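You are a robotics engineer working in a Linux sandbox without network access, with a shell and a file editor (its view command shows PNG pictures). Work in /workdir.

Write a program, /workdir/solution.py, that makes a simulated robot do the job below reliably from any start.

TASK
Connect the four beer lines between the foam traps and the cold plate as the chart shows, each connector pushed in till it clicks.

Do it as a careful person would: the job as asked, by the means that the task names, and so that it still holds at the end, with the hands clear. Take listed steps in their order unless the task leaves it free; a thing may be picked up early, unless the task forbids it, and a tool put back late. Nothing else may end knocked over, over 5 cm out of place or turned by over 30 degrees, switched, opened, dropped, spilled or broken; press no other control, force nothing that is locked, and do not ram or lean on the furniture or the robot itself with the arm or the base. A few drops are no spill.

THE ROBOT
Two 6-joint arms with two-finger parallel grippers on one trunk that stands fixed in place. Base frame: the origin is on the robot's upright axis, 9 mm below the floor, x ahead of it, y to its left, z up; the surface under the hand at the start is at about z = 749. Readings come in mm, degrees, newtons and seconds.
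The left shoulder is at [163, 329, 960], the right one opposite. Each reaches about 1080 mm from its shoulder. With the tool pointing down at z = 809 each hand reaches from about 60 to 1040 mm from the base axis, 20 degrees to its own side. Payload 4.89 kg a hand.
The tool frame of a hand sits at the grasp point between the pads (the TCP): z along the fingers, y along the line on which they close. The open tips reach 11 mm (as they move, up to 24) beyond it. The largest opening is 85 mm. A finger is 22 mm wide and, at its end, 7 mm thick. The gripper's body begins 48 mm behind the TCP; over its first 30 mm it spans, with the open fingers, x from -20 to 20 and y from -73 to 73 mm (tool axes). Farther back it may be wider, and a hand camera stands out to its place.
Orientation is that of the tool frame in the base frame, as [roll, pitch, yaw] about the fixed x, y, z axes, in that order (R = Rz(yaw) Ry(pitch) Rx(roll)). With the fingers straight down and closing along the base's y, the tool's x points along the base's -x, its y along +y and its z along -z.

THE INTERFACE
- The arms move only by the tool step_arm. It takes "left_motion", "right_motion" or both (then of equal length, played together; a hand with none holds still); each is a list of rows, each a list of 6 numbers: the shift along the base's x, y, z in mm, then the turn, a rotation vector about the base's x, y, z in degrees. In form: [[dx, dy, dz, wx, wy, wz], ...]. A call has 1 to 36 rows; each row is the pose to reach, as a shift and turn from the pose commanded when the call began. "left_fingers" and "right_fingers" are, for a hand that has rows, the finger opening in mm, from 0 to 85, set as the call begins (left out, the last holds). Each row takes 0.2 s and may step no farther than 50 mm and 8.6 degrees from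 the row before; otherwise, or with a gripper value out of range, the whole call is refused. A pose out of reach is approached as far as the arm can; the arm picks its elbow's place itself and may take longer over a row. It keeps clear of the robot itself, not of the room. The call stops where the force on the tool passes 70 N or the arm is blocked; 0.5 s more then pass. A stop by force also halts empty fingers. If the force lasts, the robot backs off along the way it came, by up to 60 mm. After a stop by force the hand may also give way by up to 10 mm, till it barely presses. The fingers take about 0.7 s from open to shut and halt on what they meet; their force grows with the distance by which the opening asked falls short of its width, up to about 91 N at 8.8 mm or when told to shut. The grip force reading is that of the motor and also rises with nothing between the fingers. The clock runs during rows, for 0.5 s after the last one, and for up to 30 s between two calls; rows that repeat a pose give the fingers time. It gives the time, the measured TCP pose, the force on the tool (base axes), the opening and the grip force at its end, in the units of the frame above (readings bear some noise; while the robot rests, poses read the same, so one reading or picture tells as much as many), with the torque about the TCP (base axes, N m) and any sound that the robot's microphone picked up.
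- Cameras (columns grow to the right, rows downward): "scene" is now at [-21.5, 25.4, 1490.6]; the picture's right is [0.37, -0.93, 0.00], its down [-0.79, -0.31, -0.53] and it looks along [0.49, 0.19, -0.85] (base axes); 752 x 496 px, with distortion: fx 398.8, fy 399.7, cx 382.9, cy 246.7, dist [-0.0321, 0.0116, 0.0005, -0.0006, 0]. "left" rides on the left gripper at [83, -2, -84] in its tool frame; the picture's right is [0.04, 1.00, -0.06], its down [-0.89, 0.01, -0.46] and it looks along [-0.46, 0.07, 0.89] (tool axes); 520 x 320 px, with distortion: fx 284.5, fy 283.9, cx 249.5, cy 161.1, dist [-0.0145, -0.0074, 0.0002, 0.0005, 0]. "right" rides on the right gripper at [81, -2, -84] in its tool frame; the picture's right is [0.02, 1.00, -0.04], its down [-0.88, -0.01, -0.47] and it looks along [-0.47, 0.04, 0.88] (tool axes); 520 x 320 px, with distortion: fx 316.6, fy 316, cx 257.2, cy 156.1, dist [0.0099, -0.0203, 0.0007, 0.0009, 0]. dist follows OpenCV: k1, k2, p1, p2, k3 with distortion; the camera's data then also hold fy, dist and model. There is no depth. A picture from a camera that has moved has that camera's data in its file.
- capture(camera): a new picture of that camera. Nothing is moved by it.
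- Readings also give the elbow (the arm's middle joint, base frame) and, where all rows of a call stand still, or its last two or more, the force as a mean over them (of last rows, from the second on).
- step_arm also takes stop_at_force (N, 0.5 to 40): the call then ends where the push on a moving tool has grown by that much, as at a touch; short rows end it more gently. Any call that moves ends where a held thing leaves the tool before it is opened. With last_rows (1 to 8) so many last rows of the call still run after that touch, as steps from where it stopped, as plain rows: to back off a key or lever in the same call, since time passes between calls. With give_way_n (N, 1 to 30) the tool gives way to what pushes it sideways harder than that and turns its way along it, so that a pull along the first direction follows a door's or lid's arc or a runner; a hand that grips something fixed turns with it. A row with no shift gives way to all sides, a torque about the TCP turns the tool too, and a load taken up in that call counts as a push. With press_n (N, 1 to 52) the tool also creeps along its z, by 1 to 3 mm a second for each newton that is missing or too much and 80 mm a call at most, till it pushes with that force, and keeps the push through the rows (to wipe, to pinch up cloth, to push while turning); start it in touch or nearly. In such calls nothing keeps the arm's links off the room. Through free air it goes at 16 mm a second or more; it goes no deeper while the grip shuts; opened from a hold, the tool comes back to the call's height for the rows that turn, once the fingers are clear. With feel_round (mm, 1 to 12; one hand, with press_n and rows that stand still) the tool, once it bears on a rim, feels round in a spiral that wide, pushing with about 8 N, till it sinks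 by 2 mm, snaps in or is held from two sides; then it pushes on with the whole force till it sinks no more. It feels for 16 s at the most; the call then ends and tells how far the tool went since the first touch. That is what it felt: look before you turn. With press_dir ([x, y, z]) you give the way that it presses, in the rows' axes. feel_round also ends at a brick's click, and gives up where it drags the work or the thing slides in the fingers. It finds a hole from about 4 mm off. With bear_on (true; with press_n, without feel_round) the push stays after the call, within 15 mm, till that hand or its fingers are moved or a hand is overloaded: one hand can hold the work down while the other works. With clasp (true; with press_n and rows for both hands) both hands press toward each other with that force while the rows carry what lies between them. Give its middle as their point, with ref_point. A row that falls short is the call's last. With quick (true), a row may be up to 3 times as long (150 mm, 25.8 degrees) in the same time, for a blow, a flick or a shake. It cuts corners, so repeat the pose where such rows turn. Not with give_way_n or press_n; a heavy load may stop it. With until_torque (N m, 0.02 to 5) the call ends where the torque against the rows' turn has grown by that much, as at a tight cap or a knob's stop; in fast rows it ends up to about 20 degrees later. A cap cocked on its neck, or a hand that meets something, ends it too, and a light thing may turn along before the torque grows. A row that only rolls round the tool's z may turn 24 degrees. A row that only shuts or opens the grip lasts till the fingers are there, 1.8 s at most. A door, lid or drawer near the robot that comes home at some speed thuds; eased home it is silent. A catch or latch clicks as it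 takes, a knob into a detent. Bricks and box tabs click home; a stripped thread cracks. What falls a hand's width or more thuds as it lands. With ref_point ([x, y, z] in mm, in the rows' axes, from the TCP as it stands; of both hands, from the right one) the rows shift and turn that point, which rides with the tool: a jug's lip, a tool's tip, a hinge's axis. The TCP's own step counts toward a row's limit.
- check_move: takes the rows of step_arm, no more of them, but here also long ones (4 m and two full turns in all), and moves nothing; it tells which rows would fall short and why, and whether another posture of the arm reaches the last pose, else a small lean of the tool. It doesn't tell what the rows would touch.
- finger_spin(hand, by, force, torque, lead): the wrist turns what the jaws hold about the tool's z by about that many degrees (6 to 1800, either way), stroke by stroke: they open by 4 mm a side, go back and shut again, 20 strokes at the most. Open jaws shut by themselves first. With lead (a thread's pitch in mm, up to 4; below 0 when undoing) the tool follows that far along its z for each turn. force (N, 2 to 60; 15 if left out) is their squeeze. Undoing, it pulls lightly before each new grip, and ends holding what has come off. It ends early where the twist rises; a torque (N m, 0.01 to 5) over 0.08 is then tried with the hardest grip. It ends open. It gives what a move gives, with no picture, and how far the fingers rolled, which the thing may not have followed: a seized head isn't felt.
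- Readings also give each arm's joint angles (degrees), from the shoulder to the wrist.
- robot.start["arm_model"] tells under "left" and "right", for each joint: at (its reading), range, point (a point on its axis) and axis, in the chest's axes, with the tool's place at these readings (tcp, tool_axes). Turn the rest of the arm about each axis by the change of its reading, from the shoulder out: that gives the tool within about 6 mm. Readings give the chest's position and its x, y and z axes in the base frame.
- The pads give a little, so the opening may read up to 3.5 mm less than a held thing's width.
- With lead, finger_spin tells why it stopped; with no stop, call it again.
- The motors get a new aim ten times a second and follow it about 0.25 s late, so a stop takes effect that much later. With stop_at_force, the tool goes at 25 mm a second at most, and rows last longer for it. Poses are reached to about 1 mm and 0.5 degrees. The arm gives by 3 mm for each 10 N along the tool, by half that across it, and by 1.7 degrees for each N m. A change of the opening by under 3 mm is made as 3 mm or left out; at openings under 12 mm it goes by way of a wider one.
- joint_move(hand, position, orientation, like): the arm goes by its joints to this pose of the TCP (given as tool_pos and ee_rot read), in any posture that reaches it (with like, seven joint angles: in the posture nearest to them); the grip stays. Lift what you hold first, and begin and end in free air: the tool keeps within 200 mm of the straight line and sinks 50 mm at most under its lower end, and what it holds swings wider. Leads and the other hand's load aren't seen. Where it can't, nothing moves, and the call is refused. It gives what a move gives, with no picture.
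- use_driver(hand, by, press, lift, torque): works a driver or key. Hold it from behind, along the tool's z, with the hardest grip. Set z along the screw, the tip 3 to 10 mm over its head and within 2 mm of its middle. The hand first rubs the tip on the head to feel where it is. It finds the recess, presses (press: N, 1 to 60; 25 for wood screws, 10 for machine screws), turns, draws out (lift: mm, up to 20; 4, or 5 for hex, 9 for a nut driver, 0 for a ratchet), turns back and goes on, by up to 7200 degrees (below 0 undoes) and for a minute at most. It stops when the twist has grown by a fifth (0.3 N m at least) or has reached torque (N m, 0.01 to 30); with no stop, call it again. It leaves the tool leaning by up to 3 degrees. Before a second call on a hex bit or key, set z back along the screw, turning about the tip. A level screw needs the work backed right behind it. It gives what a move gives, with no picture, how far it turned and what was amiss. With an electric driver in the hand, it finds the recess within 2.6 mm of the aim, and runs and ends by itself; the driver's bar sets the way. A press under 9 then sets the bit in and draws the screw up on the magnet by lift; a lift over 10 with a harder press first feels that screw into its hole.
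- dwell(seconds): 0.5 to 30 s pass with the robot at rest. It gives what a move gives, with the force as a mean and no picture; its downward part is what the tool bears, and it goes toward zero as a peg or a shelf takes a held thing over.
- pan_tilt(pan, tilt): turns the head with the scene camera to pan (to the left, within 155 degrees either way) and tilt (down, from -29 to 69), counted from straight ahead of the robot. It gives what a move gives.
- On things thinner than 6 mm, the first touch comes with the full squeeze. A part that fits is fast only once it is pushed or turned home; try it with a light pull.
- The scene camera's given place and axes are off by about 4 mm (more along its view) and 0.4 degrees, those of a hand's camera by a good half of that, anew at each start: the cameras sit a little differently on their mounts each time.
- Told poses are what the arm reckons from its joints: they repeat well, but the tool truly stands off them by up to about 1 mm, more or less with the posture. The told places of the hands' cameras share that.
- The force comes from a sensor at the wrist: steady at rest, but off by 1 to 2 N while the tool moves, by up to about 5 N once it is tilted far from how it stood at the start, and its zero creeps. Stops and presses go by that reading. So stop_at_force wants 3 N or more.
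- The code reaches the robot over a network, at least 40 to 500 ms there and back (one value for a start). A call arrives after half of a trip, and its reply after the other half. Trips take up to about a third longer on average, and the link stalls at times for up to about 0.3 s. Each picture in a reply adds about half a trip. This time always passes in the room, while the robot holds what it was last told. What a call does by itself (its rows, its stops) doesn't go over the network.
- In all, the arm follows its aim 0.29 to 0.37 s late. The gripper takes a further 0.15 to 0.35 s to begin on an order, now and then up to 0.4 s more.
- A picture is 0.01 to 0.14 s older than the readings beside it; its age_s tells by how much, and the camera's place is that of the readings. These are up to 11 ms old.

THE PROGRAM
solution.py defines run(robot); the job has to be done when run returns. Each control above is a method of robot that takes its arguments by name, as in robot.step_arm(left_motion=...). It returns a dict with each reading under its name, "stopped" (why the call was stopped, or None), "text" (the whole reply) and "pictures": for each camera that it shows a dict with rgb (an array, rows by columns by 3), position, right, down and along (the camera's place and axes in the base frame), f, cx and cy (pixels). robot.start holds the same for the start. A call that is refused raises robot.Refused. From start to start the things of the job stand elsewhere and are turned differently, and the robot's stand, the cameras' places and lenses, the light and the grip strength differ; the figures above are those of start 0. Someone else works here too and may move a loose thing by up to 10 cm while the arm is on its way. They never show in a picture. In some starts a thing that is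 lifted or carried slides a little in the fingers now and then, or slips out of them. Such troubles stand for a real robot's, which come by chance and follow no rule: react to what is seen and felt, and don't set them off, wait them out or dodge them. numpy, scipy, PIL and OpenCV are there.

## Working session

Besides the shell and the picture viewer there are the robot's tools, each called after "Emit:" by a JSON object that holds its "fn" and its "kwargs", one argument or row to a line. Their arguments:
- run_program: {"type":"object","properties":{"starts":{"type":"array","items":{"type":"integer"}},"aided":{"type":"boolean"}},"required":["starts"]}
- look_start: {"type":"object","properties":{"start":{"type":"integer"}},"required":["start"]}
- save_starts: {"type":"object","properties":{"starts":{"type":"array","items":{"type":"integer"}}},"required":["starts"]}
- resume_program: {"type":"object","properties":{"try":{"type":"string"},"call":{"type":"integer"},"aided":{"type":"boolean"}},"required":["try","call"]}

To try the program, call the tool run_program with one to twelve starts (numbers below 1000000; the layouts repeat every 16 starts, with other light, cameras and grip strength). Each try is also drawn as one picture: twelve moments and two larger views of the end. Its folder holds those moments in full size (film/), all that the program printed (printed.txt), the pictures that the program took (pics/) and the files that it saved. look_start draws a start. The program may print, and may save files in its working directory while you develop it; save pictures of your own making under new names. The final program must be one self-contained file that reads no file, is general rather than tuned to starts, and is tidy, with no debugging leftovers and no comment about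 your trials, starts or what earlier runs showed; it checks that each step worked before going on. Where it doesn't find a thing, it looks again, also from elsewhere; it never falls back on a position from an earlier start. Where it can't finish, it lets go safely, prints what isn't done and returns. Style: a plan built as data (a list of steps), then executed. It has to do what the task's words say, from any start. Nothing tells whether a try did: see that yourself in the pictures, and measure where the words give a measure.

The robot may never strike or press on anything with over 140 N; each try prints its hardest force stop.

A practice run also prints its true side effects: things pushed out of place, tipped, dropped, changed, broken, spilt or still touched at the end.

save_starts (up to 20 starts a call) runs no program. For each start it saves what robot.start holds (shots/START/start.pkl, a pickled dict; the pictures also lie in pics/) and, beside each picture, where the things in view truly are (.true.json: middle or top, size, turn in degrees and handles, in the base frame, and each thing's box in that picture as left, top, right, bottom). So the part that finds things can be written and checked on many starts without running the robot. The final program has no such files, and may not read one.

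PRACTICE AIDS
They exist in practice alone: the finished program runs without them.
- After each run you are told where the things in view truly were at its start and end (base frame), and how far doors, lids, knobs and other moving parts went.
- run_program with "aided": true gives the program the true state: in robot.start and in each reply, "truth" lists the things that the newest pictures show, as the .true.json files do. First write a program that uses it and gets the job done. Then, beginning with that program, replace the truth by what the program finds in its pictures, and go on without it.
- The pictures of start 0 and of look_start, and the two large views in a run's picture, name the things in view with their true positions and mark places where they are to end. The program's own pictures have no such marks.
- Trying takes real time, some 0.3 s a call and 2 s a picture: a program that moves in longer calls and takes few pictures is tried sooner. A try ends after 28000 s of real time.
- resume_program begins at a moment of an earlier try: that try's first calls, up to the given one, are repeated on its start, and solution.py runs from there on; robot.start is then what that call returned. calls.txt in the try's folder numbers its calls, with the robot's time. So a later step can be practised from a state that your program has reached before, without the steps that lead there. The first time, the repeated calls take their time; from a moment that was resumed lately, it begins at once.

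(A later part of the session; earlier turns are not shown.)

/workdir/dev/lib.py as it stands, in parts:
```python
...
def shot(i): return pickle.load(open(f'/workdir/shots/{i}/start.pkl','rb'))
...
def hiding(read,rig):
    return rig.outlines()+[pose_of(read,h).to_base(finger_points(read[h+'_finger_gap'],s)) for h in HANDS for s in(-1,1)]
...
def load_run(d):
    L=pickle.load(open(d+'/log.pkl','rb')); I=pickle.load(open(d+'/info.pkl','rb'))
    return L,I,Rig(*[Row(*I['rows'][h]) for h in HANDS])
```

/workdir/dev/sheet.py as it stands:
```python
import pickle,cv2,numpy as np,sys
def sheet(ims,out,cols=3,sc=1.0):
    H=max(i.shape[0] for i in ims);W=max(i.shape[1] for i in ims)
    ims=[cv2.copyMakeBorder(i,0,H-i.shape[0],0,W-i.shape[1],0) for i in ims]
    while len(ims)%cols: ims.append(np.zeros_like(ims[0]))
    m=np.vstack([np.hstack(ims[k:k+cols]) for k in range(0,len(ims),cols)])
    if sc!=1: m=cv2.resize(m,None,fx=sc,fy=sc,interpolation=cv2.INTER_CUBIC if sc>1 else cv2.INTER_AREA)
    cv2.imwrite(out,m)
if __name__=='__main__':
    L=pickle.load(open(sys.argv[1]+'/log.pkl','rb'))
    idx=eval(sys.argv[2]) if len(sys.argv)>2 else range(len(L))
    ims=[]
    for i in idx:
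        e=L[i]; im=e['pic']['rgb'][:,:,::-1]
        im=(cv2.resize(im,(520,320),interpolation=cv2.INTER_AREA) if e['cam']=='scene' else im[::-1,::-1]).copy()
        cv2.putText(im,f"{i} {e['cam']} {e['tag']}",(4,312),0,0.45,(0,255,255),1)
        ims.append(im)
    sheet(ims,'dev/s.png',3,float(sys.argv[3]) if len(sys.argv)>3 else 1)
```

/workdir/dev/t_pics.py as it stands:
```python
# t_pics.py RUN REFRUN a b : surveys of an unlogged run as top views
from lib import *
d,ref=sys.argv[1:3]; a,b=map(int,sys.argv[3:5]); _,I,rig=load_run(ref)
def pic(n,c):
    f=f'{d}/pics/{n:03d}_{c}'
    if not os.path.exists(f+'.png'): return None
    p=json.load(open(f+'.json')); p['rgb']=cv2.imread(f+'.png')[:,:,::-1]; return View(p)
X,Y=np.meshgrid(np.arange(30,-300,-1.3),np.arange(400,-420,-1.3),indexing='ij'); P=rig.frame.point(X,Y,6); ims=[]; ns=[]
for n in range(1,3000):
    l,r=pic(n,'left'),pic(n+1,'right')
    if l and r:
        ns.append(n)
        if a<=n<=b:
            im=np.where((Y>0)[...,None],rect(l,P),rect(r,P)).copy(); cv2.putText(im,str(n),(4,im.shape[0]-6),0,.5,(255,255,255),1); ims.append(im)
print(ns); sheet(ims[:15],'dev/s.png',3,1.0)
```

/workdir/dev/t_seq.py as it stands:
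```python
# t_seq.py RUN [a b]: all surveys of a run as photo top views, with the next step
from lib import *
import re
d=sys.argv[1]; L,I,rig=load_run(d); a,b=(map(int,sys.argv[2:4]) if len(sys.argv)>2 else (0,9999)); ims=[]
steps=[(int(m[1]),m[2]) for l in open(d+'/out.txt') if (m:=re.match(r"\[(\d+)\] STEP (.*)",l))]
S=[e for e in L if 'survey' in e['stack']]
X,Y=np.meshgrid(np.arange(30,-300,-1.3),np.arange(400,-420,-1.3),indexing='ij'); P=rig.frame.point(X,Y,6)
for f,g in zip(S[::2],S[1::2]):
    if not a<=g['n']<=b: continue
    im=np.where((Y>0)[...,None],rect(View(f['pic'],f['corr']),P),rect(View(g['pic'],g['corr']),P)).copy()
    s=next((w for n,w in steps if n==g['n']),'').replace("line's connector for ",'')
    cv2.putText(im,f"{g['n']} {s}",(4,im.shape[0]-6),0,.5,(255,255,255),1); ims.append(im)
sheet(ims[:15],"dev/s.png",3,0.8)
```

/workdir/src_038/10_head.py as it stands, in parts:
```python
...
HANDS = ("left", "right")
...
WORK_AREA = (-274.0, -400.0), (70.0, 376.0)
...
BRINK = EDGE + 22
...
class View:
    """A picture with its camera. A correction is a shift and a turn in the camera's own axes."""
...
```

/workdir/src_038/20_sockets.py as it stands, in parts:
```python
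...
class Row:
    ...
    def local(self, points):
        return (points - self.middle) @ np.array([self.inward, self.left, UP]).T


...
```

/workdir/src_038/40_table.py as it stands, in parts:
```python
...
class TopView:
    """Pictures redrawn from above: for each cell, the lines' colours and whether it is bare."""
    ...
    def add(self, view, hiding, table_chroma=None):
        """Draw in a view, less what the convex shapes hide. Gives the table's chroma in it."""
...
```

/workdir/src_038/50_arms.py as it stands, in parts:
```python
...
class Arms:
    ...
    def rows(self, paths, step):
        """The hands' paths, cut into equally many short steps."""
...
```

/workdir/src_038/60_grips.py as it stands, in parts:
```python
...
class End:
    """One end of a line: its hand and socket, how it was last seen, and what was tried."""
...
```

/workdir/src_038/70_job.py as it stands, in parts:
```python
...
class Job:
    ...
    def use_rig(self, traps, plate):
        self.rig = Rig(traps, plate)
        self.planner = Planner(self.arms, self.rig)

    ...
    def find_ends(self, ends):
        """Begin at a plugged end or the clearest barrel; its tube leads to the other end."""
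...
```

```bash
cd /workdir && cat dev/fake.py | head -60; cat dev/t_lay.py
```

```text
# offline planning on the first survey of a run
from lib import *
import time
DEV={}
class R:
    class Refused(Exception): pass
for d in sys.argv[1:]:
    d,_,k=d.partition(':'); k=int(k or 0)
    L,I,rig=load_run(d); n=int(d.split('start')[1])%16; R.start=shot(n if n!=10 else 26); job=Job(R); job.use_rig(*rig.rows.values())
    chart={'red':[0,1],'yellow':[1,0],'blue':[2,3],'white':[3,2]}
    job.lines={c:[End(c,h,s) for h,s in zip(HANDS,v)] for c,v in chart.items()}
    job.top=top=TopView(rig.frame,*WORK_AREA,2.0); t=time.time()
    for e in [e for e in L if e['kind']=='over' or 'survey' in e['stack']][2*k:2*k+2]: top.add(View(e['pic'],e['corr']),hiding(e['read'],rig))
    print(d)
    for ends in job.lines.values(): job.find_ends(ends)
    for ends in job.lines.values():
        p=job.line_plan(ends)
        if p and len(p[1])==2:
            g=p[1][0].arguments[0]; o=job.partner(g.end); q=next(job.planner.resting_poses(g,top,(o.connector or o.tube[0]),False,np.vstack([job.loop(c) for c in COLOURS if c!=o.colour])),None); print('     lay',g.end,q and (rig.frame.local(q[0].position+g.lead*q[1]),np.array(g.pose.row_to(q[0]))))
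    print(time.time()-t,[rig.frame.local(f(h).position) for h in HANDS for f in (job.planner.overview,job.planner.aside)])
# how the far end of a loose line moves in a lay-down
from lib import *
import re
for d in sys.argv[1:]:
    try: L,I,rig=load_run(d)
    except Exception: continue
    C={c['n']:c for c in I['calls']}; S=[e for e in L if 'survey' in e['stack']]
    def ends(es,c):
        T={tuple(t['centre']) for e in es for t in e['truth'] or [] if t['name']==c+' connector'}; out=[]
        for p in T:
            p=rig.frame.local(np.array(p))
            if all(np.linalg.norm(p-q)>10 for q in out): out.append(p)
        return out
    for l in open(d+'/out.txt'):
        m=re.match(r"\[(\d+)\] STEP lay the (\w+)",l)
        if not m: continue
        n,c=int(m[1]),m[2]
        if n not in C: continue
        h='left' if 'left_motion' in C[n]['kw'] else 'right'
        rel=next((x for x in I['calls'] if x['n']>n and 'rise' in x['stack']),None)
        if not rel or 'lay_down' not in rel['stack']: continue
        a,b=pose_of(C[n]['read'],h),pose_of(rel['read'],h); G0,G1=rig.frame.local(a.position),rig.frame.local(b.position); t=turn_between(a.axes,b.axes)[2]
        E0,E1=ends([e for e in S if e['n']<n][-2:],c),ends([e for e in S if e['n']>n][:2],c)
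        if len(E0)!=2 or len(E1)!=2: continue
        (N0,F0),(N1,F1)=sorted(E0,key=lambda p:np.linalg.norm(p-G0)),sorted(E1,key=lambda p:np.linalg.norm(p-G1))
        if F0[2]>30: print(d[5:],n,c,'tied',G1[:2].round(),'near end off',(N1-G1)[:2].round(),N1[2].round()); continue
        f=F0[:2].copy(); Lt=np.linalg.norm(f-G0[:2])
        for g in np.linspace(G0[:2],G1[:2],20): f=g+Lt*unit(f-g)
        R=G1+turn(t*UP)@(F0-G0)
        print(d[5:],n,c,h[0],C[n]['read'][h+'_finger_gap'],'G',G0[:2].round(),(G1-G0)[:2].round(),'turn',round(t),'F',F0[:2].round(),'moved',(F1-F0)[:2].round(),'tract',(f-F0[:2]).round(),'rigid',(R-F0)[:2].round(),'near off',(N1-G1)[:2].round())
```

```bash
cd /workdir && cat > dev/t_brink.py <<'E'
# lines at the brink in the first survey of logged runs
from lib import *
import builtins
class R:
    class Refused(Exception): pass
say=builtins.print
def print(*a,**k): pass
done=set()
for d in sorted(glob.glob('runs/*/log.pkl'),reverse=True):
    d=os.path.dirname(d); n=int(d.split('start')[1].split('_')[0])
    if n in done: continue
    try: L,I,rig=load_run(d)
    except Exception: continue
    S=[e for e in L if 'survey' in e['stack']]
    if len(S)<2 or S[0]['n']<40: continue
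    done.add(n)
    R.start=shot(n%16 if n%16!=10 else 26); job=Job(R); job.use_rig(*rig.rows.values())
    chart={'red':[0,1],'yellow':[1,0],'blue':[2,3],'white':[3,2]}
    job.lines={c:[End(c,h,s) for h,s in zip(HANDS,v)] for c,v in chart.items()}
    job.top=top=TopView(rig.frame,*WORK_AREA,2.0)
    for e in S[:2]: top.add(View(e['pic'],e['corr']),hiding(e['read'],rig))
    out=[]
    for c,ends in job.lines.items():
        job.find_ends(ends)
        x=[rig.frame.local(p.centre)[0] for e in ends for p in e.tube+([e.connector] if e.connector else [])]
        if not x: out.append(f'{c} unseen')
        elif min(x)<-215: out.append(f'{c} min {min(x):.0f} n<brink {sum(v<BRINK for v in x)} conn {[e.connector and round(rig.frame.local(e.connector.centre)[0]) for e in ends]}')
    if out: say(d[5:],n%16,out)
say(len(done))
E
PYTHONPATH=dev:$PYTHONPATH python3 dev/t_brink.py
```

```text
  red left (array([-157.7,  304.5,    7.8]), 94, 1.55) 56
  red right (array([ -77. , -174.1,    7.8]), -81, 1.51) 56
  yellow left None 42
  yellow right (array([-184.4, -255.2,    7.8]), -88, 1.23) 51
  blue left (array([-59.1, 244.3,   7.8]), 98, 1.41) 56
  blue right (array([ -92.6, -233.7,    7.8]), -93, 1.38) 56
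  white left (array([-115.3,  204.2,    7.8]), 82, 1.16) 56
  white right (array([-104.8, -285.6,    7.8]), -88, 1.34) 56
038_start93 13 ['yellow min -238 n<brink 4 conn [None, -184]']
  red left (array([-28.7, 231. ,   7.8]), 90, 1.41) 56
  red right (array([ -21.7, -236.9,    7.8]), -116, 1.28) 56
  yellow left (array([-122.6,  313.8,    7.8]), 74, 1.48) 56
  yellow right (array([ -56.8, -154.9,    7.8]), -77, 1.48) 56
  blue left (array([-96.5, 229.8,   7.8]), 107, 1.33) 56
  blue right (array([-146. , -233.4,    7.8]), -121, 1.44) 56
  white left (array([-187. ,  234. ,    7.8]), 90, 1.45) 56
  white right (array([-215.6, -249.2,    7.8]), -94, 1.23) 56
038_start88 8 ['white min -220 n<brink 0 conn [-187, -216]']
  red left (array([-29. , 231. ,   7.8]), 90, 1.45) 56
  red right (array([ -22.2, -237.2,    7.8]), -116, 1.28) 56
  yellow left (array([-132.1,  319.9,    7.8]), 81, 1.55) 56
  yellow right (array([ -54.4, -153.2,    7.8]), -74, 1.48) 56
  blue left (array([-97. , 229.1,   7.8]), 107, 1.3) 56
  blue right (array([-143.1, -236.2,    7.8]), -119, 1.44) 56
  white left (array([-187. ,  235. ,    7.8]), 90, 1.48) 56
  white right (array([-216.1, -251. ,    7.8]), -94, 1.24) 56
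038_start72 8 ['white min -218 n<brink 0 conn [-187, -216]']
  red left (array([-107.8,  257.2,    7.8]), 64, 1.44) 56
  red right (array([-203.3, -215.6,    7.8]), -87, 1.47) 56
  yellow left (array([-211. ,  283.1,    7.8]), 90, 1.51) 56
  yellow right (array([-221.7, -201. ,    7.8]), -92, 1.23) 56
  blue left (array([-44.5, 232.6,   7.8]), 89, 1.41) 56
  blue right (array([ -45.9, -251.2,    7.8]), -87, 1.39) 56
  white left (array([-91.7, 339.8,   7.8]), 96, 1.39) 56
  white right (array([ -38.3, -144.2,    7.8]), -81, 1.43) 56
038_start63 15 ['yellow min -239 n<brink 12 conn [-211, -222]']
  red left (array([-124.3,  213. ,    7.8]), 93, 1.5) 56
  red right (array([-103. , -264.8,    7.8]), -77, 1.47) 56
  yellow left (array([-199.8,  234.3,    7.8]), 108, 1.5) 56
  yellow right (array([-213.7, -235.4,    7.8]), -112, 1.44) 56
  blue left None 47
  blue right (array([ -49.6, -267.8,    7.8]), -78, 1.54) 56
  white left (array([-63.1, 246.1,   7.8]), 90, 1.47) 56
  white right (array([-166.9, -222.7,    7.8]), -107, 1.34) 56
  red left (array([-27.5, 231.3,   7.8]), 89, 1.52) 56
  red right (array([ -24.8, -235.4,    7.8]), -120, 1.29) 56
  yellow left (array([-150.3,  318.6,    7.8]), 90, 1.53) 56
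  yellow right (array([ -49.9, -151.8,    7.8]), -71, 1.56) 56
  blue left (array([-96. , 229.2,   7.8]), 107, 1.38) 56
  blue right (array([-131.5, -240.3,    7.8]), -113, 1.4) 56
  white left (array([-185.7,  235.8,    7.8]), 85, 1.37) 56
  white right (array([-216.3, -250.5,    7.8]), -96, 1.32) 56
038_start40 8 ['white min -217 n<brink 0 conn [-186, -216]']
  red left (array([-26.7, 231.2,   7.8]), 89, 1.46) 56
  red right (array([ -25.4, -236.5,    7.8]), -119, 1.41) 56
  yellow left (array([-140.2,  319.5,    7.8]), 86, 1.42) 56
  yellow right (array([ -52.6, -153. ,    7.8]), -73, 1.53) 56
  blue left (array([-94.9, 229.6,   7.8]), 106, 1.43) 56
  blue right (array([-141.1, -237. ,    7.8]), -118, 1.52) 56
  white left (array([-185. ,  235. ,    7.8]), 90, 1.47) 56
  white right (array([-217.6, -250.6,    7.8]), -96, 1.35) 56
038_start24 8 ['white min -218 n<brink 0 conn [-185, -218]']
  red left (array([-28.1, 230.7,   7.8]), 90, 1.53) 56
  red right (array([ -26. , -235.1,    7.8]), -122, 1.26) 56
  yellow left (array([-123.7,  313.2,    7.8]), 74, 1.42) 56
  yellow right (array([ -54.7, -153.7,    7.8]), -74, 1.47) 56
  blue left (array([-96.2, 229. ,   7.8]), 107, 1.43) 56
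  blue right (array([-146.4, -233.8,    7.8]), -121, 1.52) 56
  white left (array([-187. ,  233.4,    7.8]), 90, 1.41) 56
  white right (array([-216. , -250.5,    7.8]), -96, 1.3) 56
038_start104 8 ['white min -218 n<brink 0 conn [-187, -216]']
  red left (array([-27.4, 230.9,   7.8]), 90, 1.49) 56
  red right (array([ -24.1, -237.2,    7.8]), -119, 1.29) 56
  yellow left (array([-130.4,  317.7,    7.8]), 80, 1.5) 56
  yellow right (array([ -52.6, -153.2,    7.8]), -73, 1.36) 56
  blue left (array([-95.5, 229.2,   7.8]), 106, 1.41) 56
  blue right (array([-141.6, -236.8,    7.8]), -119, 1.47) 56
  white left (array([-185. ,  235.2,    7.8]), 90, 1.45) 56
  white right (array([-216.6, -250.5,    7.8]), -96, 1.29) 56
032_start56 8 ['white min -217 n<brink 0 conn [-185, -217]']
  red left (array([-106.2,  256.1,    7.8]), 65, 1.38) 56
  red right (array([-206.6, -217.2,    7.8]), -94, 1.44) 56
  yellow left (array([-211.8,  283.7,    7.8]), 90, 1.46) 56
  yellow right (array([-222.1, -200.8,    7.8]), -90, 1.28) 56
  blue left (array([-45.6, 233.2,   7.8]), 90, 1.34) 56
  blue right (array([ -46.1, -250.9,    7.8]), -87, 1.45) 56
  white left (array([-91.3, 340.2,   7.8]), 94, 1.39) 56
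  white right (array([ -37.6, -144.2,    7.8]), -83, 1.45) 56
032_start47 15 ['yellow min -236 n<brink 2 conn [-212, -222]']
  red left (array([-155.4,  306.5,    7.8]), 93, 1.49) 56
  red right (array([ -77.3, -174.6,    7.8]), -79, 1.49) 56
  yellow left (array([-249.2,  228. ,    7.8]), 101, 1.36) 56
  yellow right (array([-186.9, -253.9,    7.8]), -88, 1.35) 56
  blue left (array([-60. , 244. ,   7.8]), 100, 1.41) 56
  blue right (array([ -95.2, -234.8,    7.8]), -94, 1.47) 56
  white left (array([-114.6,  205.7,    7.8]), 83, 1.15) 56
  white right (array([-108.1, -286.9,    7.8]), -87, 1.34) 56
032_start45 13 ['yellow min -249 n<brink 10 conn [-249, -187]']
  red left (array([ -9.1, 308.6,   7.8]), 73, 1.36) 56
  red right (array([-143.1, -157.6,    7.8]), -110, 1.4) 56
  yellow left (array([-216.5,  267.1,    7.8]), 85, 1.56) 56
  yellow right (array([-210.3, -217.6,    7.8]), -96, 1.48) 56
  blue left (array([-71.1, 305.2,   7.8]), 94, 1.49) 56
  blue right (array([ -86.7, -180. ,    7.8]), -91, 1.42) 56
  white left (array([-111.6,  184. ,    7.8]), 73, 1.42) 56
  white right (array([-145.4, -297.5,    7.8]), -92, 1.39) 56
032_start34 2 ['yellow min -220 n<brink 0 conn [-216, -210]']
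  red left (array([-109.9,  301.6,    7.8]), 76, 1.53) 56
  red right (array([-123.5, -178.4,    7.8]), -104, 1.5) 56
  yellow left (array([-232. ,  224.5,    7.8]), 103, 1.42) 56
  yellow right (array([-220.1, -256.9,    7.8]), -93, 1.18) 56
  blue left (array([-71.8, 264.3,   7.8]), 94, 1.51) 56
  blue right (array([ -39.4, -221. ,    7.8]), -96, 1.45) 56
  white left (array([-170.5,  213.9,    7.8]), 84, 1.33) 56
  white right (array([-155.9, -270.5,    7.8]), -82, 1.42) 56
022_start83 3 ['yellow min -232 n<brink 0 conn [-232, -220]']
  red left (array([-104.3,  300.8,    7.8]), 94, 1.45) 56
  red right (array([-135.3, -180.9,    7.8]), -102, 1.47) 56
  yellow left (array([-198. ,  332.4,    7.8]), 103, 1.47) 56
  yellow right (array([-242.6, -134.7,    7.8]), -119, 1.29) 56
  blue left (array([-61.9, 252.5,   7.8]), 91, 1.4) 56
  blue right (array([ -47.1, -234.8,    7.8]), -86, 1.47) 56
  white left (array([-160.6,  264.1,    7.8]), 104, 1.38) 56
  white right (array([-170.6, -214.2,    7.8]), -103, 1.37) 56
022_start75 11 ['yellow min -243 n<brink 1 conn [-198, -243]']
  red left (array([-116.7,  216.3,    7.8]), 78, 1.45) 56
  red right (array([-143.5, -251. ,    7.8]), -71, 1.48) 56
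  yellow left (array([-221.8,  335.1,    7.8]), 120, 1.46) 56
  yellow right (array([-254.2, -138. ,    7.8]), -98, 1.04) 56
  blue left (array([-44.9, 191. ,   7.8]), 107, 1.41) 56
  blue right (array([  -2.7, -273.3,    7.8]), -62, 1.5) 56
  white left (array([-151.1,  249.5,    7.8]), 89, 1.52) 56
  white right (array([-204.1, -233.3,    7.8]), -102, 1.33) 56
021_start86 6 ['yellow min -254 n<brink 40 conn [-222, -254]']
  red left None 47
  red right (array([-150.1, -154. ,    7.8]), -113, 1.46) 56
  yellow left (array([-213.1,  263.9,    7.8]), 85, 1.22) 56
  yellow right None 47
  blue left (array([-73. , 307.1,   7.8]), 90, 1.43) 56
  blue right (array([ -87.1, -179.4,    7.8]), -92, 1.49) 56
  white left (array([-114.9,  186.5,    7.8]), 75, 1.42) 56
  white right (array([-158.2, -297.9,    7.8]), -97, 1.39) 56
021_start82 2 ['yellow min -218 n<brink 0 conn [-213, None]']
  red left (array([-101.7,  289.4,    7.8]), 86, 1.36) 56
  red right (array([-113.2, -194.8,    7.8]), -102, 1.44) 56
  yellow left (array([-197.6,  263.3,    7.8]), 88, 1.47) 56
  yellow right (array([-236.6, -224.5,    7.8]), -96, 1.42) 56
  blue left (array([-21.4, 216. ,   7.8]), 82, 1.46) 56
  blue right (array([ -34.8, -267.2,    7.8]), -80, 1.53) 56
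  white left (array([-171.1,  278.3,    7.8]), 89, 1.5) 56
  white right (array([-164.4, -210.6,    7.8]), -85, 1.33) 56
021_start81 1 ['yellow min -237 n<brink 1 conn [-198, -237]']
  red left (array([-116.3,  231. ,    7.8]), 91, 1.43) 56
  red right (array([ -81. , -257.4,    7.8]), -92, 1.46) 56
  yellow left (array([-211. ,  190.4,    7.8]), 74, 1.05) 56
  yellow right (array([-227.4, -296.3,    7.8]), -95, 1.05) 32
  blue left (array([-32.6, 270.1,   7.8]), 82, 1.43) 56
  blue right (array([ -21.5, -215.5,    7.8]), -82, 1.38) 56
  white left (array([-162.5,  296.3,    7.8]), 88, 1.37) 56
  white right (array([-181.5, -191.6,    7.8]), -92, 1.22) 56
021_start80 0 ['yellow min -234 n<brink 0 conn [-211, -227]']
  red left (array([-108.2,  256.6,    7.8]), 67, 1.43) 56
  red right (array([-185.3, -214.9,    7.8]), -81, 1.41) 56
  yellow left (array([-210.7,  282.6,    7.8]), 88, 1.36) 56
  yellow right (array([-221.4, -200.6,    7.8]), -92, 1.24) 56
  blue left (array([-45.4, 232.8,   7.8]), 90, 1.49) 56
  blue right (array([ -46.4, -250.6,    7.8]), -87, 1.42) 56
  white left (array([-95. , 339.4,   7.8]), 90, 1.47) 56
  white right (array([ -42.3, -144.5,    7.8]), -87, 1.34) 56
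021_start79 15 ['yellow min -236 n<brink 3 conn [-211, -221]']
  red left (array([-156.5,  304.3,    7.8]), 92, 1.49) 56
  red right (array([ -78.1, -174.9,    7.8]), -80, 1.51) 56
  yellow left (array([-252.7,  223.9,    7.8]), 104, 1.28) 56
  yellow right (array([-188.2, -254.1,    7.8]), -91, 1.21) 56
  blue left (array([-68.4, 235.7,   7.8]), 107, 1.45) 56
  blue right (array([ -91.4, -233.6,    7.8]), -89, 1.36) 56
  white left (array([-117.4,  203.5,    7.8]), 82, 1.16) 56
  white right (array([ -99.3, -285.4,    7.8]), -82, 1.28) 56
021_start77 13 ['yellow min -253 n<brink 10 conn [-253, -188]']
  red left (array([-19.5, 180.6,   7.8]), 72, 1.51) 56
  red right (array([ -40. , -298.3,    7.8]), -90, 1.58) 56
  yellow left (array([-232.6,  205.1,    7.8]), 114, 1.42) 56
  yellow right (array([-156.9, -266.3,    7.8]), -92, 1.41) 56
  blue left (array([-65.8, 212.5,   7.8]), 79, 1.51) 56
  blue right (array([-118.6, -267.1,    7.8]), -98, 1.42) 56
  white left (array([-133.4,  266.8,    7.8]), 100, 1.45) 56
  white right (array([ -88.8, -216.6,    7.8]), -86, 1.33) 56
021_start76 12 ['yellow min -233 n<brink 0 conn [-233, -157]']
  red left (array([-114.8,  217.1,    7.8]), 77, 1.46) 56
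  red right (array([-167.2, -257.8,    7.8]), -87, 1.39) 56
  yellow left (array([-208.5,  341.7,    7.8]), 110, 1.45) 56
  yellow right (array([-257.4, -135.8,    7.8]), -100, 1.23) 56
  blue left (array([-57.7, 196.4,   7.8]), 109, 1.51) 56
  blue right (array([ -12.7, -278.8,    7.8]), -74, 1.44) 56
  white left (array([-146.3,  249.7,    7.8]), 85, 1.38) 56
  white right (array([-203.6, -233.5,    7.8]), -102, 1.27) 56
021_start70 6 ['yellow min -257 n<brink 44 conn [-209, -257]']
  red left (array([-120. ,  260.6,    7.8]), 101, 1.5) 56
  red right (array([-118.2, -217.3,    7.8]), -86, 1.45) 56
  yellow left (array([-246.6,  240.1,    7.8]), 76, 1.27) 56
  yellow right (array([-228.3, -223.7,    7.8]), -71, 1.14) 56
  blue left (array([-76.9, 282.3,   7.8]), 114, 1.42) 56
  blue right (array([-102. , -198.4,    7.8]), -86, 1.45) 56
  white left (array([-130.5,  227.2,    7.8]), 119, 1.41) 56
  white right (array([ -39.2, -243.2,    7.8]), -91, 1.43) 56
019_start74 10 ['yellow min -274 n<brink 109 conn [-247, -228]']
  red left (array([-121.8,  215.2,    7.8]), 89, 1.48) 56
  red right (array([-110.2, -268.1,    7.8]), -81, 1.53) 56
  yellow left (array([-192.8,  240.9,    7.8]), 100, 1.44) 56
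  yellow right (array([-207.5, -238.7,    7.8]), -106, 1.2) 56
  blue left (array([-14.1, 203.9,   7.8]), 82, 1.18) 56
  blue right (array([ -59.9, -275.7,    7.8]), -88, 1.48) 56
  white left (array([-56. , 248.9,   7.8]), 82, 1.51) 56
  white right (array([-169.9, -223.3,    7.8]), -109, 1.44) 56
  red left (array([-99.9, 247.3,   7.8]), 86, 1.43) 56
  red right (array([ -90.1, -236.3,    7.8]), -89, 1.47) 56
  yellow left (array([-172.8,  231.8,    7.8]), 98, 1.37) 56
  yellow right (array([-187. , -250. ,    7.8]), -102, 1.33) 56
  blue left (array([-38.4, 239.7,   7.8]), 81, 1.46) 56
  blue right (array([ -66. , -245. ,    7.8]), -90, 1.39) 56
  white left (array([-90.3, 317.4,   7.8]), 101, 1.41) 56
  white right (array([ -56.8, -164.4,    7.8]), -88, 1.39) 56
  red left (array([-115.6,  231.4,    7.8]), 91, 1.5) 56
  red right (array([ -80.8, -256.6,    7.8]), -92, 1.47) 56
  yellow left (array([-211.3,  191.2,    7.8]), 74, 1.4) 56
  yellow right (array([-227.1, -294.4,    7.8]), -95, 1.29) 56
  blue left (array([-31.7, 271.1,   7.8]), 82, 1.5) 56
  blue right (array([ -20.7, -213.9,    7.8]), -82, 1.51) 56
  white left (array([-162.6,  297.5,    7.8]), 87, 1.45) 56
  white right (array([-180.7, -191.1,    7.8]), -93, 1.3) 56
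019_start64 0 ['yellow min -234 n<brink 0 conn [-211, -227]']
  red left (array([-157.7,  304.9,    7.8]), 95, 1.5) 56
  red right (array([ -75.1, -172.6,    7.8]), -81, 1.52) 56
  yellow left (array([-248. ,  224.7,    7.8]), 100, 1.18) 56
  yellow right (array([-183.8, -255.3,    7.8]), -86, 1.42) 56
  blue left (array([-56.1, 244.8,   7.8]), 96, 1.48) 56
  blue right (array([ -93.1, -234.3,    7.8]), -95, 1.5) 56
  white left (array([-113.6,  204.7,    7.8]), 82, 1.18) 56
  white right (array([-105.3, -284.9,    7.8]), -88, 1.31) 56
019_start61 13 ['yellow min -248 n<brink 11 conn [-248, -184]']
  red left (array([-20.4, 179.8,   7.8]), 73, 1.54) 56
  red right (array([ -36.6, -298. ,    7.8]), -86, 1.4) 56
  yellow left (array([-238.8,  198.9,    7.8]), 119, 1.42) 56
  yellow right (array([-156.6, -266.6,    7.8]), -94, 1.39) 56
  blue left (array([-67.7, 212. ,   7.8]), 80, 1.54) 56
  blue right (array([-115.8, -267.6,    7.8]), -97, 1.54) 56
  white left (array([-138.1,  264.3,    7.8]), 103, 1.5) 56
  white right (array([ -88.5, -217.5,    7.8]), -85, 1.36) 56
019_start60 12 ['yellow min -239 n<brink 1 conn [-239, -157]']
  red left (array([-157.2,  305.4,    7.8]), 95, 1.43) 56
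  red right (array([ -75.4, -173.7,    7.8]), -81, 1.49) 56
  yellow left (array([-249.6,  225.7,    7.8]), 101, 1.24) 56
  yellow right (array([-184.5, -254.5,    7.8]), -87, 1.38) 56
  blue left (array([-61.3, 243. ,   7.8]), 99, 1.41) 56
  blue right (array([ -92.1, -235.2,    7.8]), -94, 1.49) 56
  white left (array([-113.6,  205. ,    7.8]), 81, 1.16) 56
  white right (array([-106.9, -285.5,    7.8]), -89, 1.35) 56
019_start29 13 ['yellow min -250 n<brink 10 conn [-250, -185]']
  red left (array([-124.3,  213.7,    7.8]), 94, 1.5) 56
  red right (array([-102.7, -264.8,    7.8]), -77, 1.45) 56
  yellow left (array([-200. ,  234.5,    7.8]), 107, 1.44) 56
  yellow right (array([-212.4, -236.6,    7.8]), -112, 1.42) 56
  blue left (array([-13.1, 201.3,   7.8]), 85, 1.15) 56
  blue right (array([ -51.8, -271.6,    7.8]), -81, 1.5) 56
  white left (array([-64.1, 246. ,   7.8]), 90, 1.49) 56
  white right (array([-166.2, -223.2,    7.8]), -106, 1.34) 56
  red left (array([-113.1,  265. ,    7.8]), 97, 1.45) 56
  red right (array([-118.1, -218. ,    7.8]), -85, 1.47) 56
  yellow left (array([-246.1,  240.1,    7.8]), 76, 1.23) 56
  yellow right (array([-227.4, -224. ,    7.8]), -71, 1.25) 56
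  blue left (array([-74.7, 283. ,   7.8]), 113, 1.41) 56
  blue right (array([-101.9, -198.9,    7.8]), -86, 1.47) 56
  white left (array([-126.1,  232.1,    7.8]), 115, 1.38) 56
  white right (array([ -40.5, -243.4,    7.8]), -93, 1.44) 56
018_start58 10 ['yellow min -274 n<brink 109 conn [-246, -227]']
  red left (array([-106.7,  256.5,    7.8]), 66, 1.43) 56
  red right (array([-198.7, -214.7,    7.8]), -87, 1.46) 56
  yellow left (array([-212.3,  282.6,    7.8]), 89, 1.42) 56
  yellow right (array([-220.9, -200.9,    7.8]), -92, 1.2) 56
  blue left (array([-45.2, 232.8,   7.8]), 89, 1.5) 56
  blue right (array([ -47.5, -250.7,    7.8]), -87, 1.49) 56
  white left (array([-90.3, 339.8,   7.8]), 95, 1.45) 56
  white right (array([ -38.4, -144.9,    7.8]), -81, 1.47) 56
018_start31 15 ['yellow min -237 n<brink 3 conn [-212, -221]']
  red left (array([-20.4, 179.4,   7.8]), 73, 1.49) 56
  red right (array([ -47.5, -300.1,    7.8]), -92, 1.5) 56
  yellow left (array([-226.8,  206.3,    7.8]), 111, 1.29) 56
  yellow right (array([-155.4, -266.5,    7.8]), -93, 1.28) 56
  blue left (array([-65.6, 210.8,   7.8]), 79, 1.47) 56
  blue right (array([-119.5, -267.4,    7.8]), -99, 1.51) 56
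  white left (array([-130.1,  266.2,    7.8]), 98, 1.36) 56
  white right (array([ -88.1, -216.6,    7.8]), -86, 1.33) 56
018_start28 12 ['yellow min -227 n<brink 0 conn [-227, -155]']
  red left (array([-115.2,  263.4,    7.8]), 99, 1.55) 56
  red right (array([-117.2, -217.3,    7.8]), -82, 1.39) 56
  yellow left (array([-241.2,  238.3,    7.8]), 70, 1.52) 56
  yellow right (array([-227.7, -223.2,    7.8]), -71, 1.32) 56
  blue left (array([-76.3, 282.2,   7.8]), 114, 1.45) 56
  blue right (array([-100.9, -197.6,    7.8]), -84, 1.4) 56
  white left (array([-129.7,  228.5,    7.8]), 118, 1.45) 56
  white right (array([ -39.8, -243.1,    7.8]), -91, 1.45) 56
018_start26 10 ['yellow min -275 n<brink 108 conn [-241, -228]']
  red left (array([-117.2,  217.6,    7.8]), 78, 1.48) 56
  red right (array([-139. , -248. ,    7.8]), -70, 1.46) 56
  yellow left (array([-219.6,  338.7,    7.8]), 119, 1.53) 56
  yellow right (array([-252.2, -137.8,    7.8]), -101, 1.1) 56
  blue left (array([-46.1, 191.6,   7.8]), 107, 1.51) 56
  blue right (array([  -5.1, -275.3,    7.8]), -64, 1.51) 56
  white left (array([-152.3,  251. ,    7.8]), 84, 1.52) 56
  white right (array([-203.5, -231.9,    7.8]), -103, 1.32) 56
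018_start22 6 ['yellow min -252 n<brink 44 conn [-220, -252]']
  red left (array([-103.1,  244.7,    7.8]), 90, 1.46) 56
  red right (array([ -86.1, -235.7,    7.8]), -84, 1.55) 56
  yellow left (array([-173. ,  228.8,    7.8]), 100, 1.41) 56
  yellow right (array([-189.3, -250.5,    7.8]), -105, 1.12) 56
  blue left (array([-41.1, 238.3,   7.8]), 82, 1.45) 56
  blue right (array([ -50.7, -244.1,    7.8]), -83, 1.34) 56
  white left (array([-96.4, 314. ,   7.8]), 103, 1.49) 56
  white right (array([ -49.9, -164.2,    7.8]), -81, 1.37) 56
  red left (array([-108.7,  302.7,    7.8]), 75, 1.48) 56
  red right (array([-111.8, -175.3,    7.8]), -96, 1.46) 56
  yellow left (array([-234.5,  223. ,    7.8]), 106, 1.42) 56
  yellow right (array([-219.7, -256.2,    7.8]), -93, 1.28) 56
  blue left (array([-76.3, 264.6,   7.8]), 97, 1.47) 56
  blue right (array([ -39.2, -219.6,    7.8]), -96, 1.43) 56
  white left (array([-172.6,  215.3,    7.8]), 82, 1.29) 56
  white right (array([-150.6, -267.6,    7.8]), -78, 1.24) 56
018_start19 3 ['yellow min -235 n<brink 0 conn [-235, -220]']
  red left (array([-121.6,  214.3,    7.8]), 90, 1.47) 56
  red right (array([-111.5, -267.7,    7.8]), -82, 1.51) 56
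  yellow left (array([-195.5,  238.5,    7.8]), 102, 1.47) 56
  yellow right (array([-208.2, -237.8,    7.8]), -107, 1.47) 56
  blue left (array([-13.7, 201.5,   7.8]), 85, 1.14) 56
  blue right (array([ -55.7, -272.9,    7.8]), -85, 1.41) 56
  white left (array([-56.1, 247.9,   7.8]), 85, 1.49) 56
  white right (array([-168.8, -222.7,    7.8]), -109, 1.42) 56
  red left (array([-28.3, 231.5,   7.8]), 90, 1.49) 56
  red right (array([ -22.8, -236.1,    7.8]), -117, 1.28) 56
  yellow left (array([-130.6,  319. ,    7.8]), 80, 1.49) 56
  yellow right (array([ -54.2, -153.2,    7.8]), -74, 1.46) 56
  blue left (array([-96.2, 229.8,   7.8]), 107, 1.36) 56
  blue right (array([-143.8, -235.9,    7.8]), -119, 1.5) 56
  white left (array([-186.6,  235.2,    7.8]), 89, 1.33) 56
  white right (array([-216.3, -250.8,    7.8]), -95, 1.18) 56
016_start8 8 ['white min -218 n<brink 0 conn [-187, -216]']
  red left (array([-106.4,  256.4,    7.8]), 67, 1.43) 56
  red right (array([-170.6, -210.2,    7.8]), -73, 1.39) 56
  yellow left (array([-210. ,  284.8,    7.8]), 85, 1.35) 56
  yellow right (array([-224.4, -199.7,    7.8]), -92, 1.16) 56
  blue left (array([-45.1, 233.7,   7.8]), 89, 1.51) 56
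  blue right (array([ -43.8, -250.8,    7.8]), -86, 1.4) 56
  white left (array([-97.1, 340.7,   7.8]), 99, 1.48) 56
  white right (array([ -38.1, -144. ,    7.8]), -82, 1.46) 56
016_start15 15 ['yellow min -241 n<brink 14 conn [-210, -224]']
  red left (array([-116.4,  218. ,    7.8]), 77, 1.53) 56
  red right (array([-154.6, -255.1,    7.8]), -79, 1.39) 56
  yellow left (array([-217.6,  339.1,    7.8]), 116, 1.57) 56
  yellow right (array([-253.8, -138.2,    7.8]), -98, 1.11) 56
  blue left (array([-50.8, 195.4,   7.8]), 106, 1.48) 56
  blue right (array([  -8.4, -278.7,    7.8]), -69, 1.39) 56
  white left (array([-148. ,  250.6,    7.8]), 83, 1.52) 56
  white right (array([-203.3, -234.3,    7.8]), -103, 1.34) 56
014_start6 6 ['yellow min -254 n<brink 44 conn [-218, -254]']
  red left (array([-115.7,  229.6,    7.8]), 92, 1.51) 56
  red right (array([ -81.6, -258.3,    7.8]), -93, 1.44) 56
  yellow left (array([-210.9,  190.9,    7.8]), 73, 1.47) 56
  yellow right (array([-227.8, -294.1,    7.8]), -95, 1.39) 56
  blue left (array([-31.6, 271.1,   7.8]), 82, 1.53) 56
  blue right (array([ -20.9, -214.2,    7.8]), -82, 1.49) 56
  white left (array([-162.5,  297.2,    7.8]), 86, 1.45) 56
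  white right (array([-181.2, -190.7,    7.8]), -91, 1.34) 56
014_start16 0 ['yellow min -234 n<brink 0 conn [-211, -228]']
  red left (array([-93.1, 269.8,   7.8]), 92, 1.4) 56
  red right (array([ -15.9, -205.7,    7.8]), -93, 1.35) 56
  yellow left (array([-206.2,  300.6,    7.8]), 96, 1.45) 56
  yellow right (array([-240.6, -180.8,    7.8]), -107, 1.27) 56
  blue left (array([-29.3, 248.8,   7.8]), 72, 1.44) 56
  blue right (array([ -79.2, -233.9,    7.8]), -90, 1.18) 56
  white left (array([-131.3,  261. ,    7.8]), 92, 1.4) 56
  white right (array([-162.9, -223.4,    7.8]), -99, 1.35) 56
014_start14 14 ['yellow min -241 n<brink 1 conn [-206, -241]']
  red left (array([-19.7, 180.2,   7.8]), 73, 1.52) 56
  red right (array([ -42.1, -298.8,    7.8]), -90, 1.53) 56
  yellow left (array([-229. ,  207.6,    7.8]), 111, 1.29) 56
  yellow right (array([-157. , -266.3,    7.8]), -94, 1.34) 56
  blue left (array([-63.8, 214.4,   7.8]), 80, 1.47) 56
  blue right (array([-135.4, -261.9,    7.8]), -101, 1.43) 56
  white left (array([-130.6,  267.9,    7.8]), 97, 1.31) 56
  white right (array([ -89.1, -216. ,    7.8]), -84, 1.35) 56
014_start12 12 ['yellow min -229 n<brink 0 conn [-229, -157]']
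  red left (array([-92.1, 201.6,   7.8]), 88, 1.55) 56
  red right (array([ -91.8, -280.4,    7.8]), -80, 1.46) 56
  yellow left (array([-217.6,  309.9,    7.8]), 110, 1.47) 56
  yellow right (array([-172.5, -167.2,    7.8]), -99, 1.35) 56
  blue left (array([-62.5, 280. ,   7.8]), 88, 1.53) 56
  blue right (array([ -45.9, -208.1,    7.8]), -86, 1.46) 56
  white left (array([-147.2,  208.8,    7.8]), 93, 1.38) 56
  white right (array([ -49.1, -259. ,    7.8]), -72, 1.31) 56
013_start7 7 ['yellow min -218 n<brink 0 conn [-218, -172]']
  red left (array([-116.7,  261.6,    7.8]), 94, 1.43) 56
  red right (array([-168.3, -221.4,    7.8]), -100, 1.38) 56
  yellow left (array([-226.9,  231.4,    7.8]), 96, 1.44) 56
  yellow right (array([-232.4, -251.6,    7.8]), -99, 1.21) 56
  blue left (array([-69.7, 254.4,   7.8]), 118, 1.47) 56
  blue right (array([ -59.3, -228.8,    7.8]), -91, 1.41) 56
  white left (array([-165.6,  212.9,    7.8]), 86, 1.45) 56
  white right (array([-191.2, -270.5,    7.8]), -86, 1.29) 56
013_start5 5 ['yellow min -232 n<brink 0 conn [-227, -232]']
  red left (array([ -8.6, 308.3,   7.8]), 72, 1.35) 56
  red right (array([-142.3, -159.9,    7.8]), -109, 1.49) 56
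  yellow left (array([-215.8,  269.5,    7.8]), 86, 1.48) 56
  yellow right (array([-211.5, -217.2,    7.8]), -96, 1.38) 56
  blue left (array([-72.6, 306.5,   7.8]), 96, 1.48) 56
  blue right (array([ -83.9, -179. ,    7.8]), -87, 1.49) 56
  white left (array([-111.8,  185.5,    7.8]), 73, 1.49) 56
  white right (array([-144. , -297.4,    7.8]), -90, 1.37) 56
013_start2 2 ['yellow min -219 n<brink 0 conn [-216, -211]']
  red left (array([-103.7,  302.4,    7.8]), 94, 1.46) 56
  red right (array([-136.1, -180.6,    7.8]), -102, 1.48) 56
  yellow left (array([-197. ,  334.7,    7.8]), 102, 1.38) 56
  yellow right (array([-243. , -135. ,    7.8]), -119, 1.32) 56
  blue left (array([-61.5, 253.4,   7.8]), 91, 1.38) 56
  blue right (array([ -46.7, -234.9,    7.8]), -87, 1.51) 56
  white left (array([-164.3,  266.6,    7.8]), 105, 1.35) 56
  white right (array([-170. , -212.2,    7.8]), -102, 1.35) 56
013_start11 11 ['yellow min -243 n<brink 1 conn [-197, -243]']
  red left (array([-98.2, 291.5,   7.8]), 81, 1.53) 56
  red right (array([-109.1, -195.6,    7.8]), -97, 1.54) 56
  yellow left (array([-199. ,  262. ,    7.8]), 87, 1.5) 56
  yellow right (array([-238.6, -226. ,    7.8]), -99, 1.49) 56
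  blue left (array([-20.7, 215.8,   7.8]), 81, 1.43) 56
  blue right (array([ -40.2, -271.7,    7.8]), -87, 1.45) 56
  white left (array([-182.2,  277.5,    7.8]), 94, 1.41) 56
  white right (array([-162.7, -210.2,    7.8]), -86, 1.26) 56
013_start1 1 ['yellow min -239 n<brink 1 conn [-199, -239]']
  red left (array([-117.5,  229. ,    7.8]), 93, 1.44) 56
  red right (array([ -80.6, -258.7,    7.8]), -92, 1.48) 56
  yellow left (array([-211.7,  190.4,    7.8]), 73, 1.41) 56
  yellow right (array([-227.4, -295.4,    7.8]), -94, 1.26) 56
  blue left (array([-32.5, 271.1,   7.8]), 83, 1.52) 56
  blue right (array([ -20.5, -214.9,    7.8]), -81, 1.52) 56
  white left (array([-163.2,  297.1,    7.8]), 88, 1.45) 56
  white right (array([-181.1, -191.5,    7.8]), -94, 1.24) 56
013_start0 0 ['yellow min -234 n<brink 0 conn [-212, -227]']
  red left (array([-101.2,  246.7,    7.8]), 88, 1.3) 56
  red right (array([ -89. , -236.4,    7.8]), -89, 1.25) 56
  yellow left (array([-172.7,  230.4,    7.8]), 99, 1.19) 56
  yellow right (array([-189.1, -250.7,    7.8]), -102, 1.0) 56
  blue left (array([-39.6, 238.6,   7.8]), 82, 1.45) 56
  blue right (array([ -64.3, -246.1,    7.8]), -90, 1.32) 56
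  white left (array([-90.9, 315.7,   7.8]), 100, 1.4) 56
  white right (array([ -53.9, -165. ,    7.8]), -85, 1.3) 56
  red left (array([-157.1,  306.4,    7.8]), 94, 1.45) 56
  red right (array([ -76.6, -173.2,    7.8]), -81, 1.55) 56
  yellow left (array([-248.5,  226.7,    7.8]), 100, 1.42) 56
  yellow right (array([-183.8, -253.6,    7.8]), -86, 1.48) 56
  blue left (array([-58.7, 244.5,   7.8]), 98, 1.38) 56
  blue right (array([ -93. , -233.6,    7.8]), -94, 1.47) 56
  white left (array([-115.5,  205.5,    7.8]), 83, 1.15) 56
  white right (array([-106.7, -284.6,    7.8]), -87, 1.36) 56
012_start13 13 ['yellow min -249 n<brink 12 conn [-249, -184]']
  red left (array([-107.8,  301.9,    7.8]), 76, 1.52) 56
  red right (array([-111.9, -176.3,    7.8]), -98, 1.39) 56
  yellow left (array([-234. ,  221.3,    7.8]), 107, 1.46) 56
  yellow right (array([-221.4, -256.5,    7.8]), -94, 1.22) 56
  blue left (array([-74.6, 263.9,   7.8]), 98, 1.52) 56
  blue right (array([ -40.2, -220.1,    7.8]), -96, 1.52) 56
  white left (array([-170.8,  211.6,    7.8]), 87, 1.38) 56
  white right (array([-148.7, -267.4,    7.8]), -74, 1.34) 56
011_start3 3 ['yellow min -234 n<brink 0 conn [-234, -221]']
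53
```

```bash
cd /workdir && export PYTHONPATH=dev:$PYTHONPATH && python3 dev/t_seq.py runs/021_start70 && cp dev/s.png dev/m0.png && python3 dev/t_seq.py runs/021_start86 && cp dev/s.png dev/m1.png && python3 dev/t_pics.py runs/023_start102 runs/021_start70 0 900 && python3 - <<'E'
import cv2,numpy as np
ims=[cv2.imread(f'/workdir/dev/{n}.png') for n in ('m0','m1','s')]
w=ims[0].shape[1]
cv2.imwrite('/workdir/dev/s.png',np.vstack([cv2.resize(i,(w,int(i.shape[0]*w/i.shape[1]))) for i in ims]))
E
```

```text
[70, 95, 199, 293, 385, 482]
```

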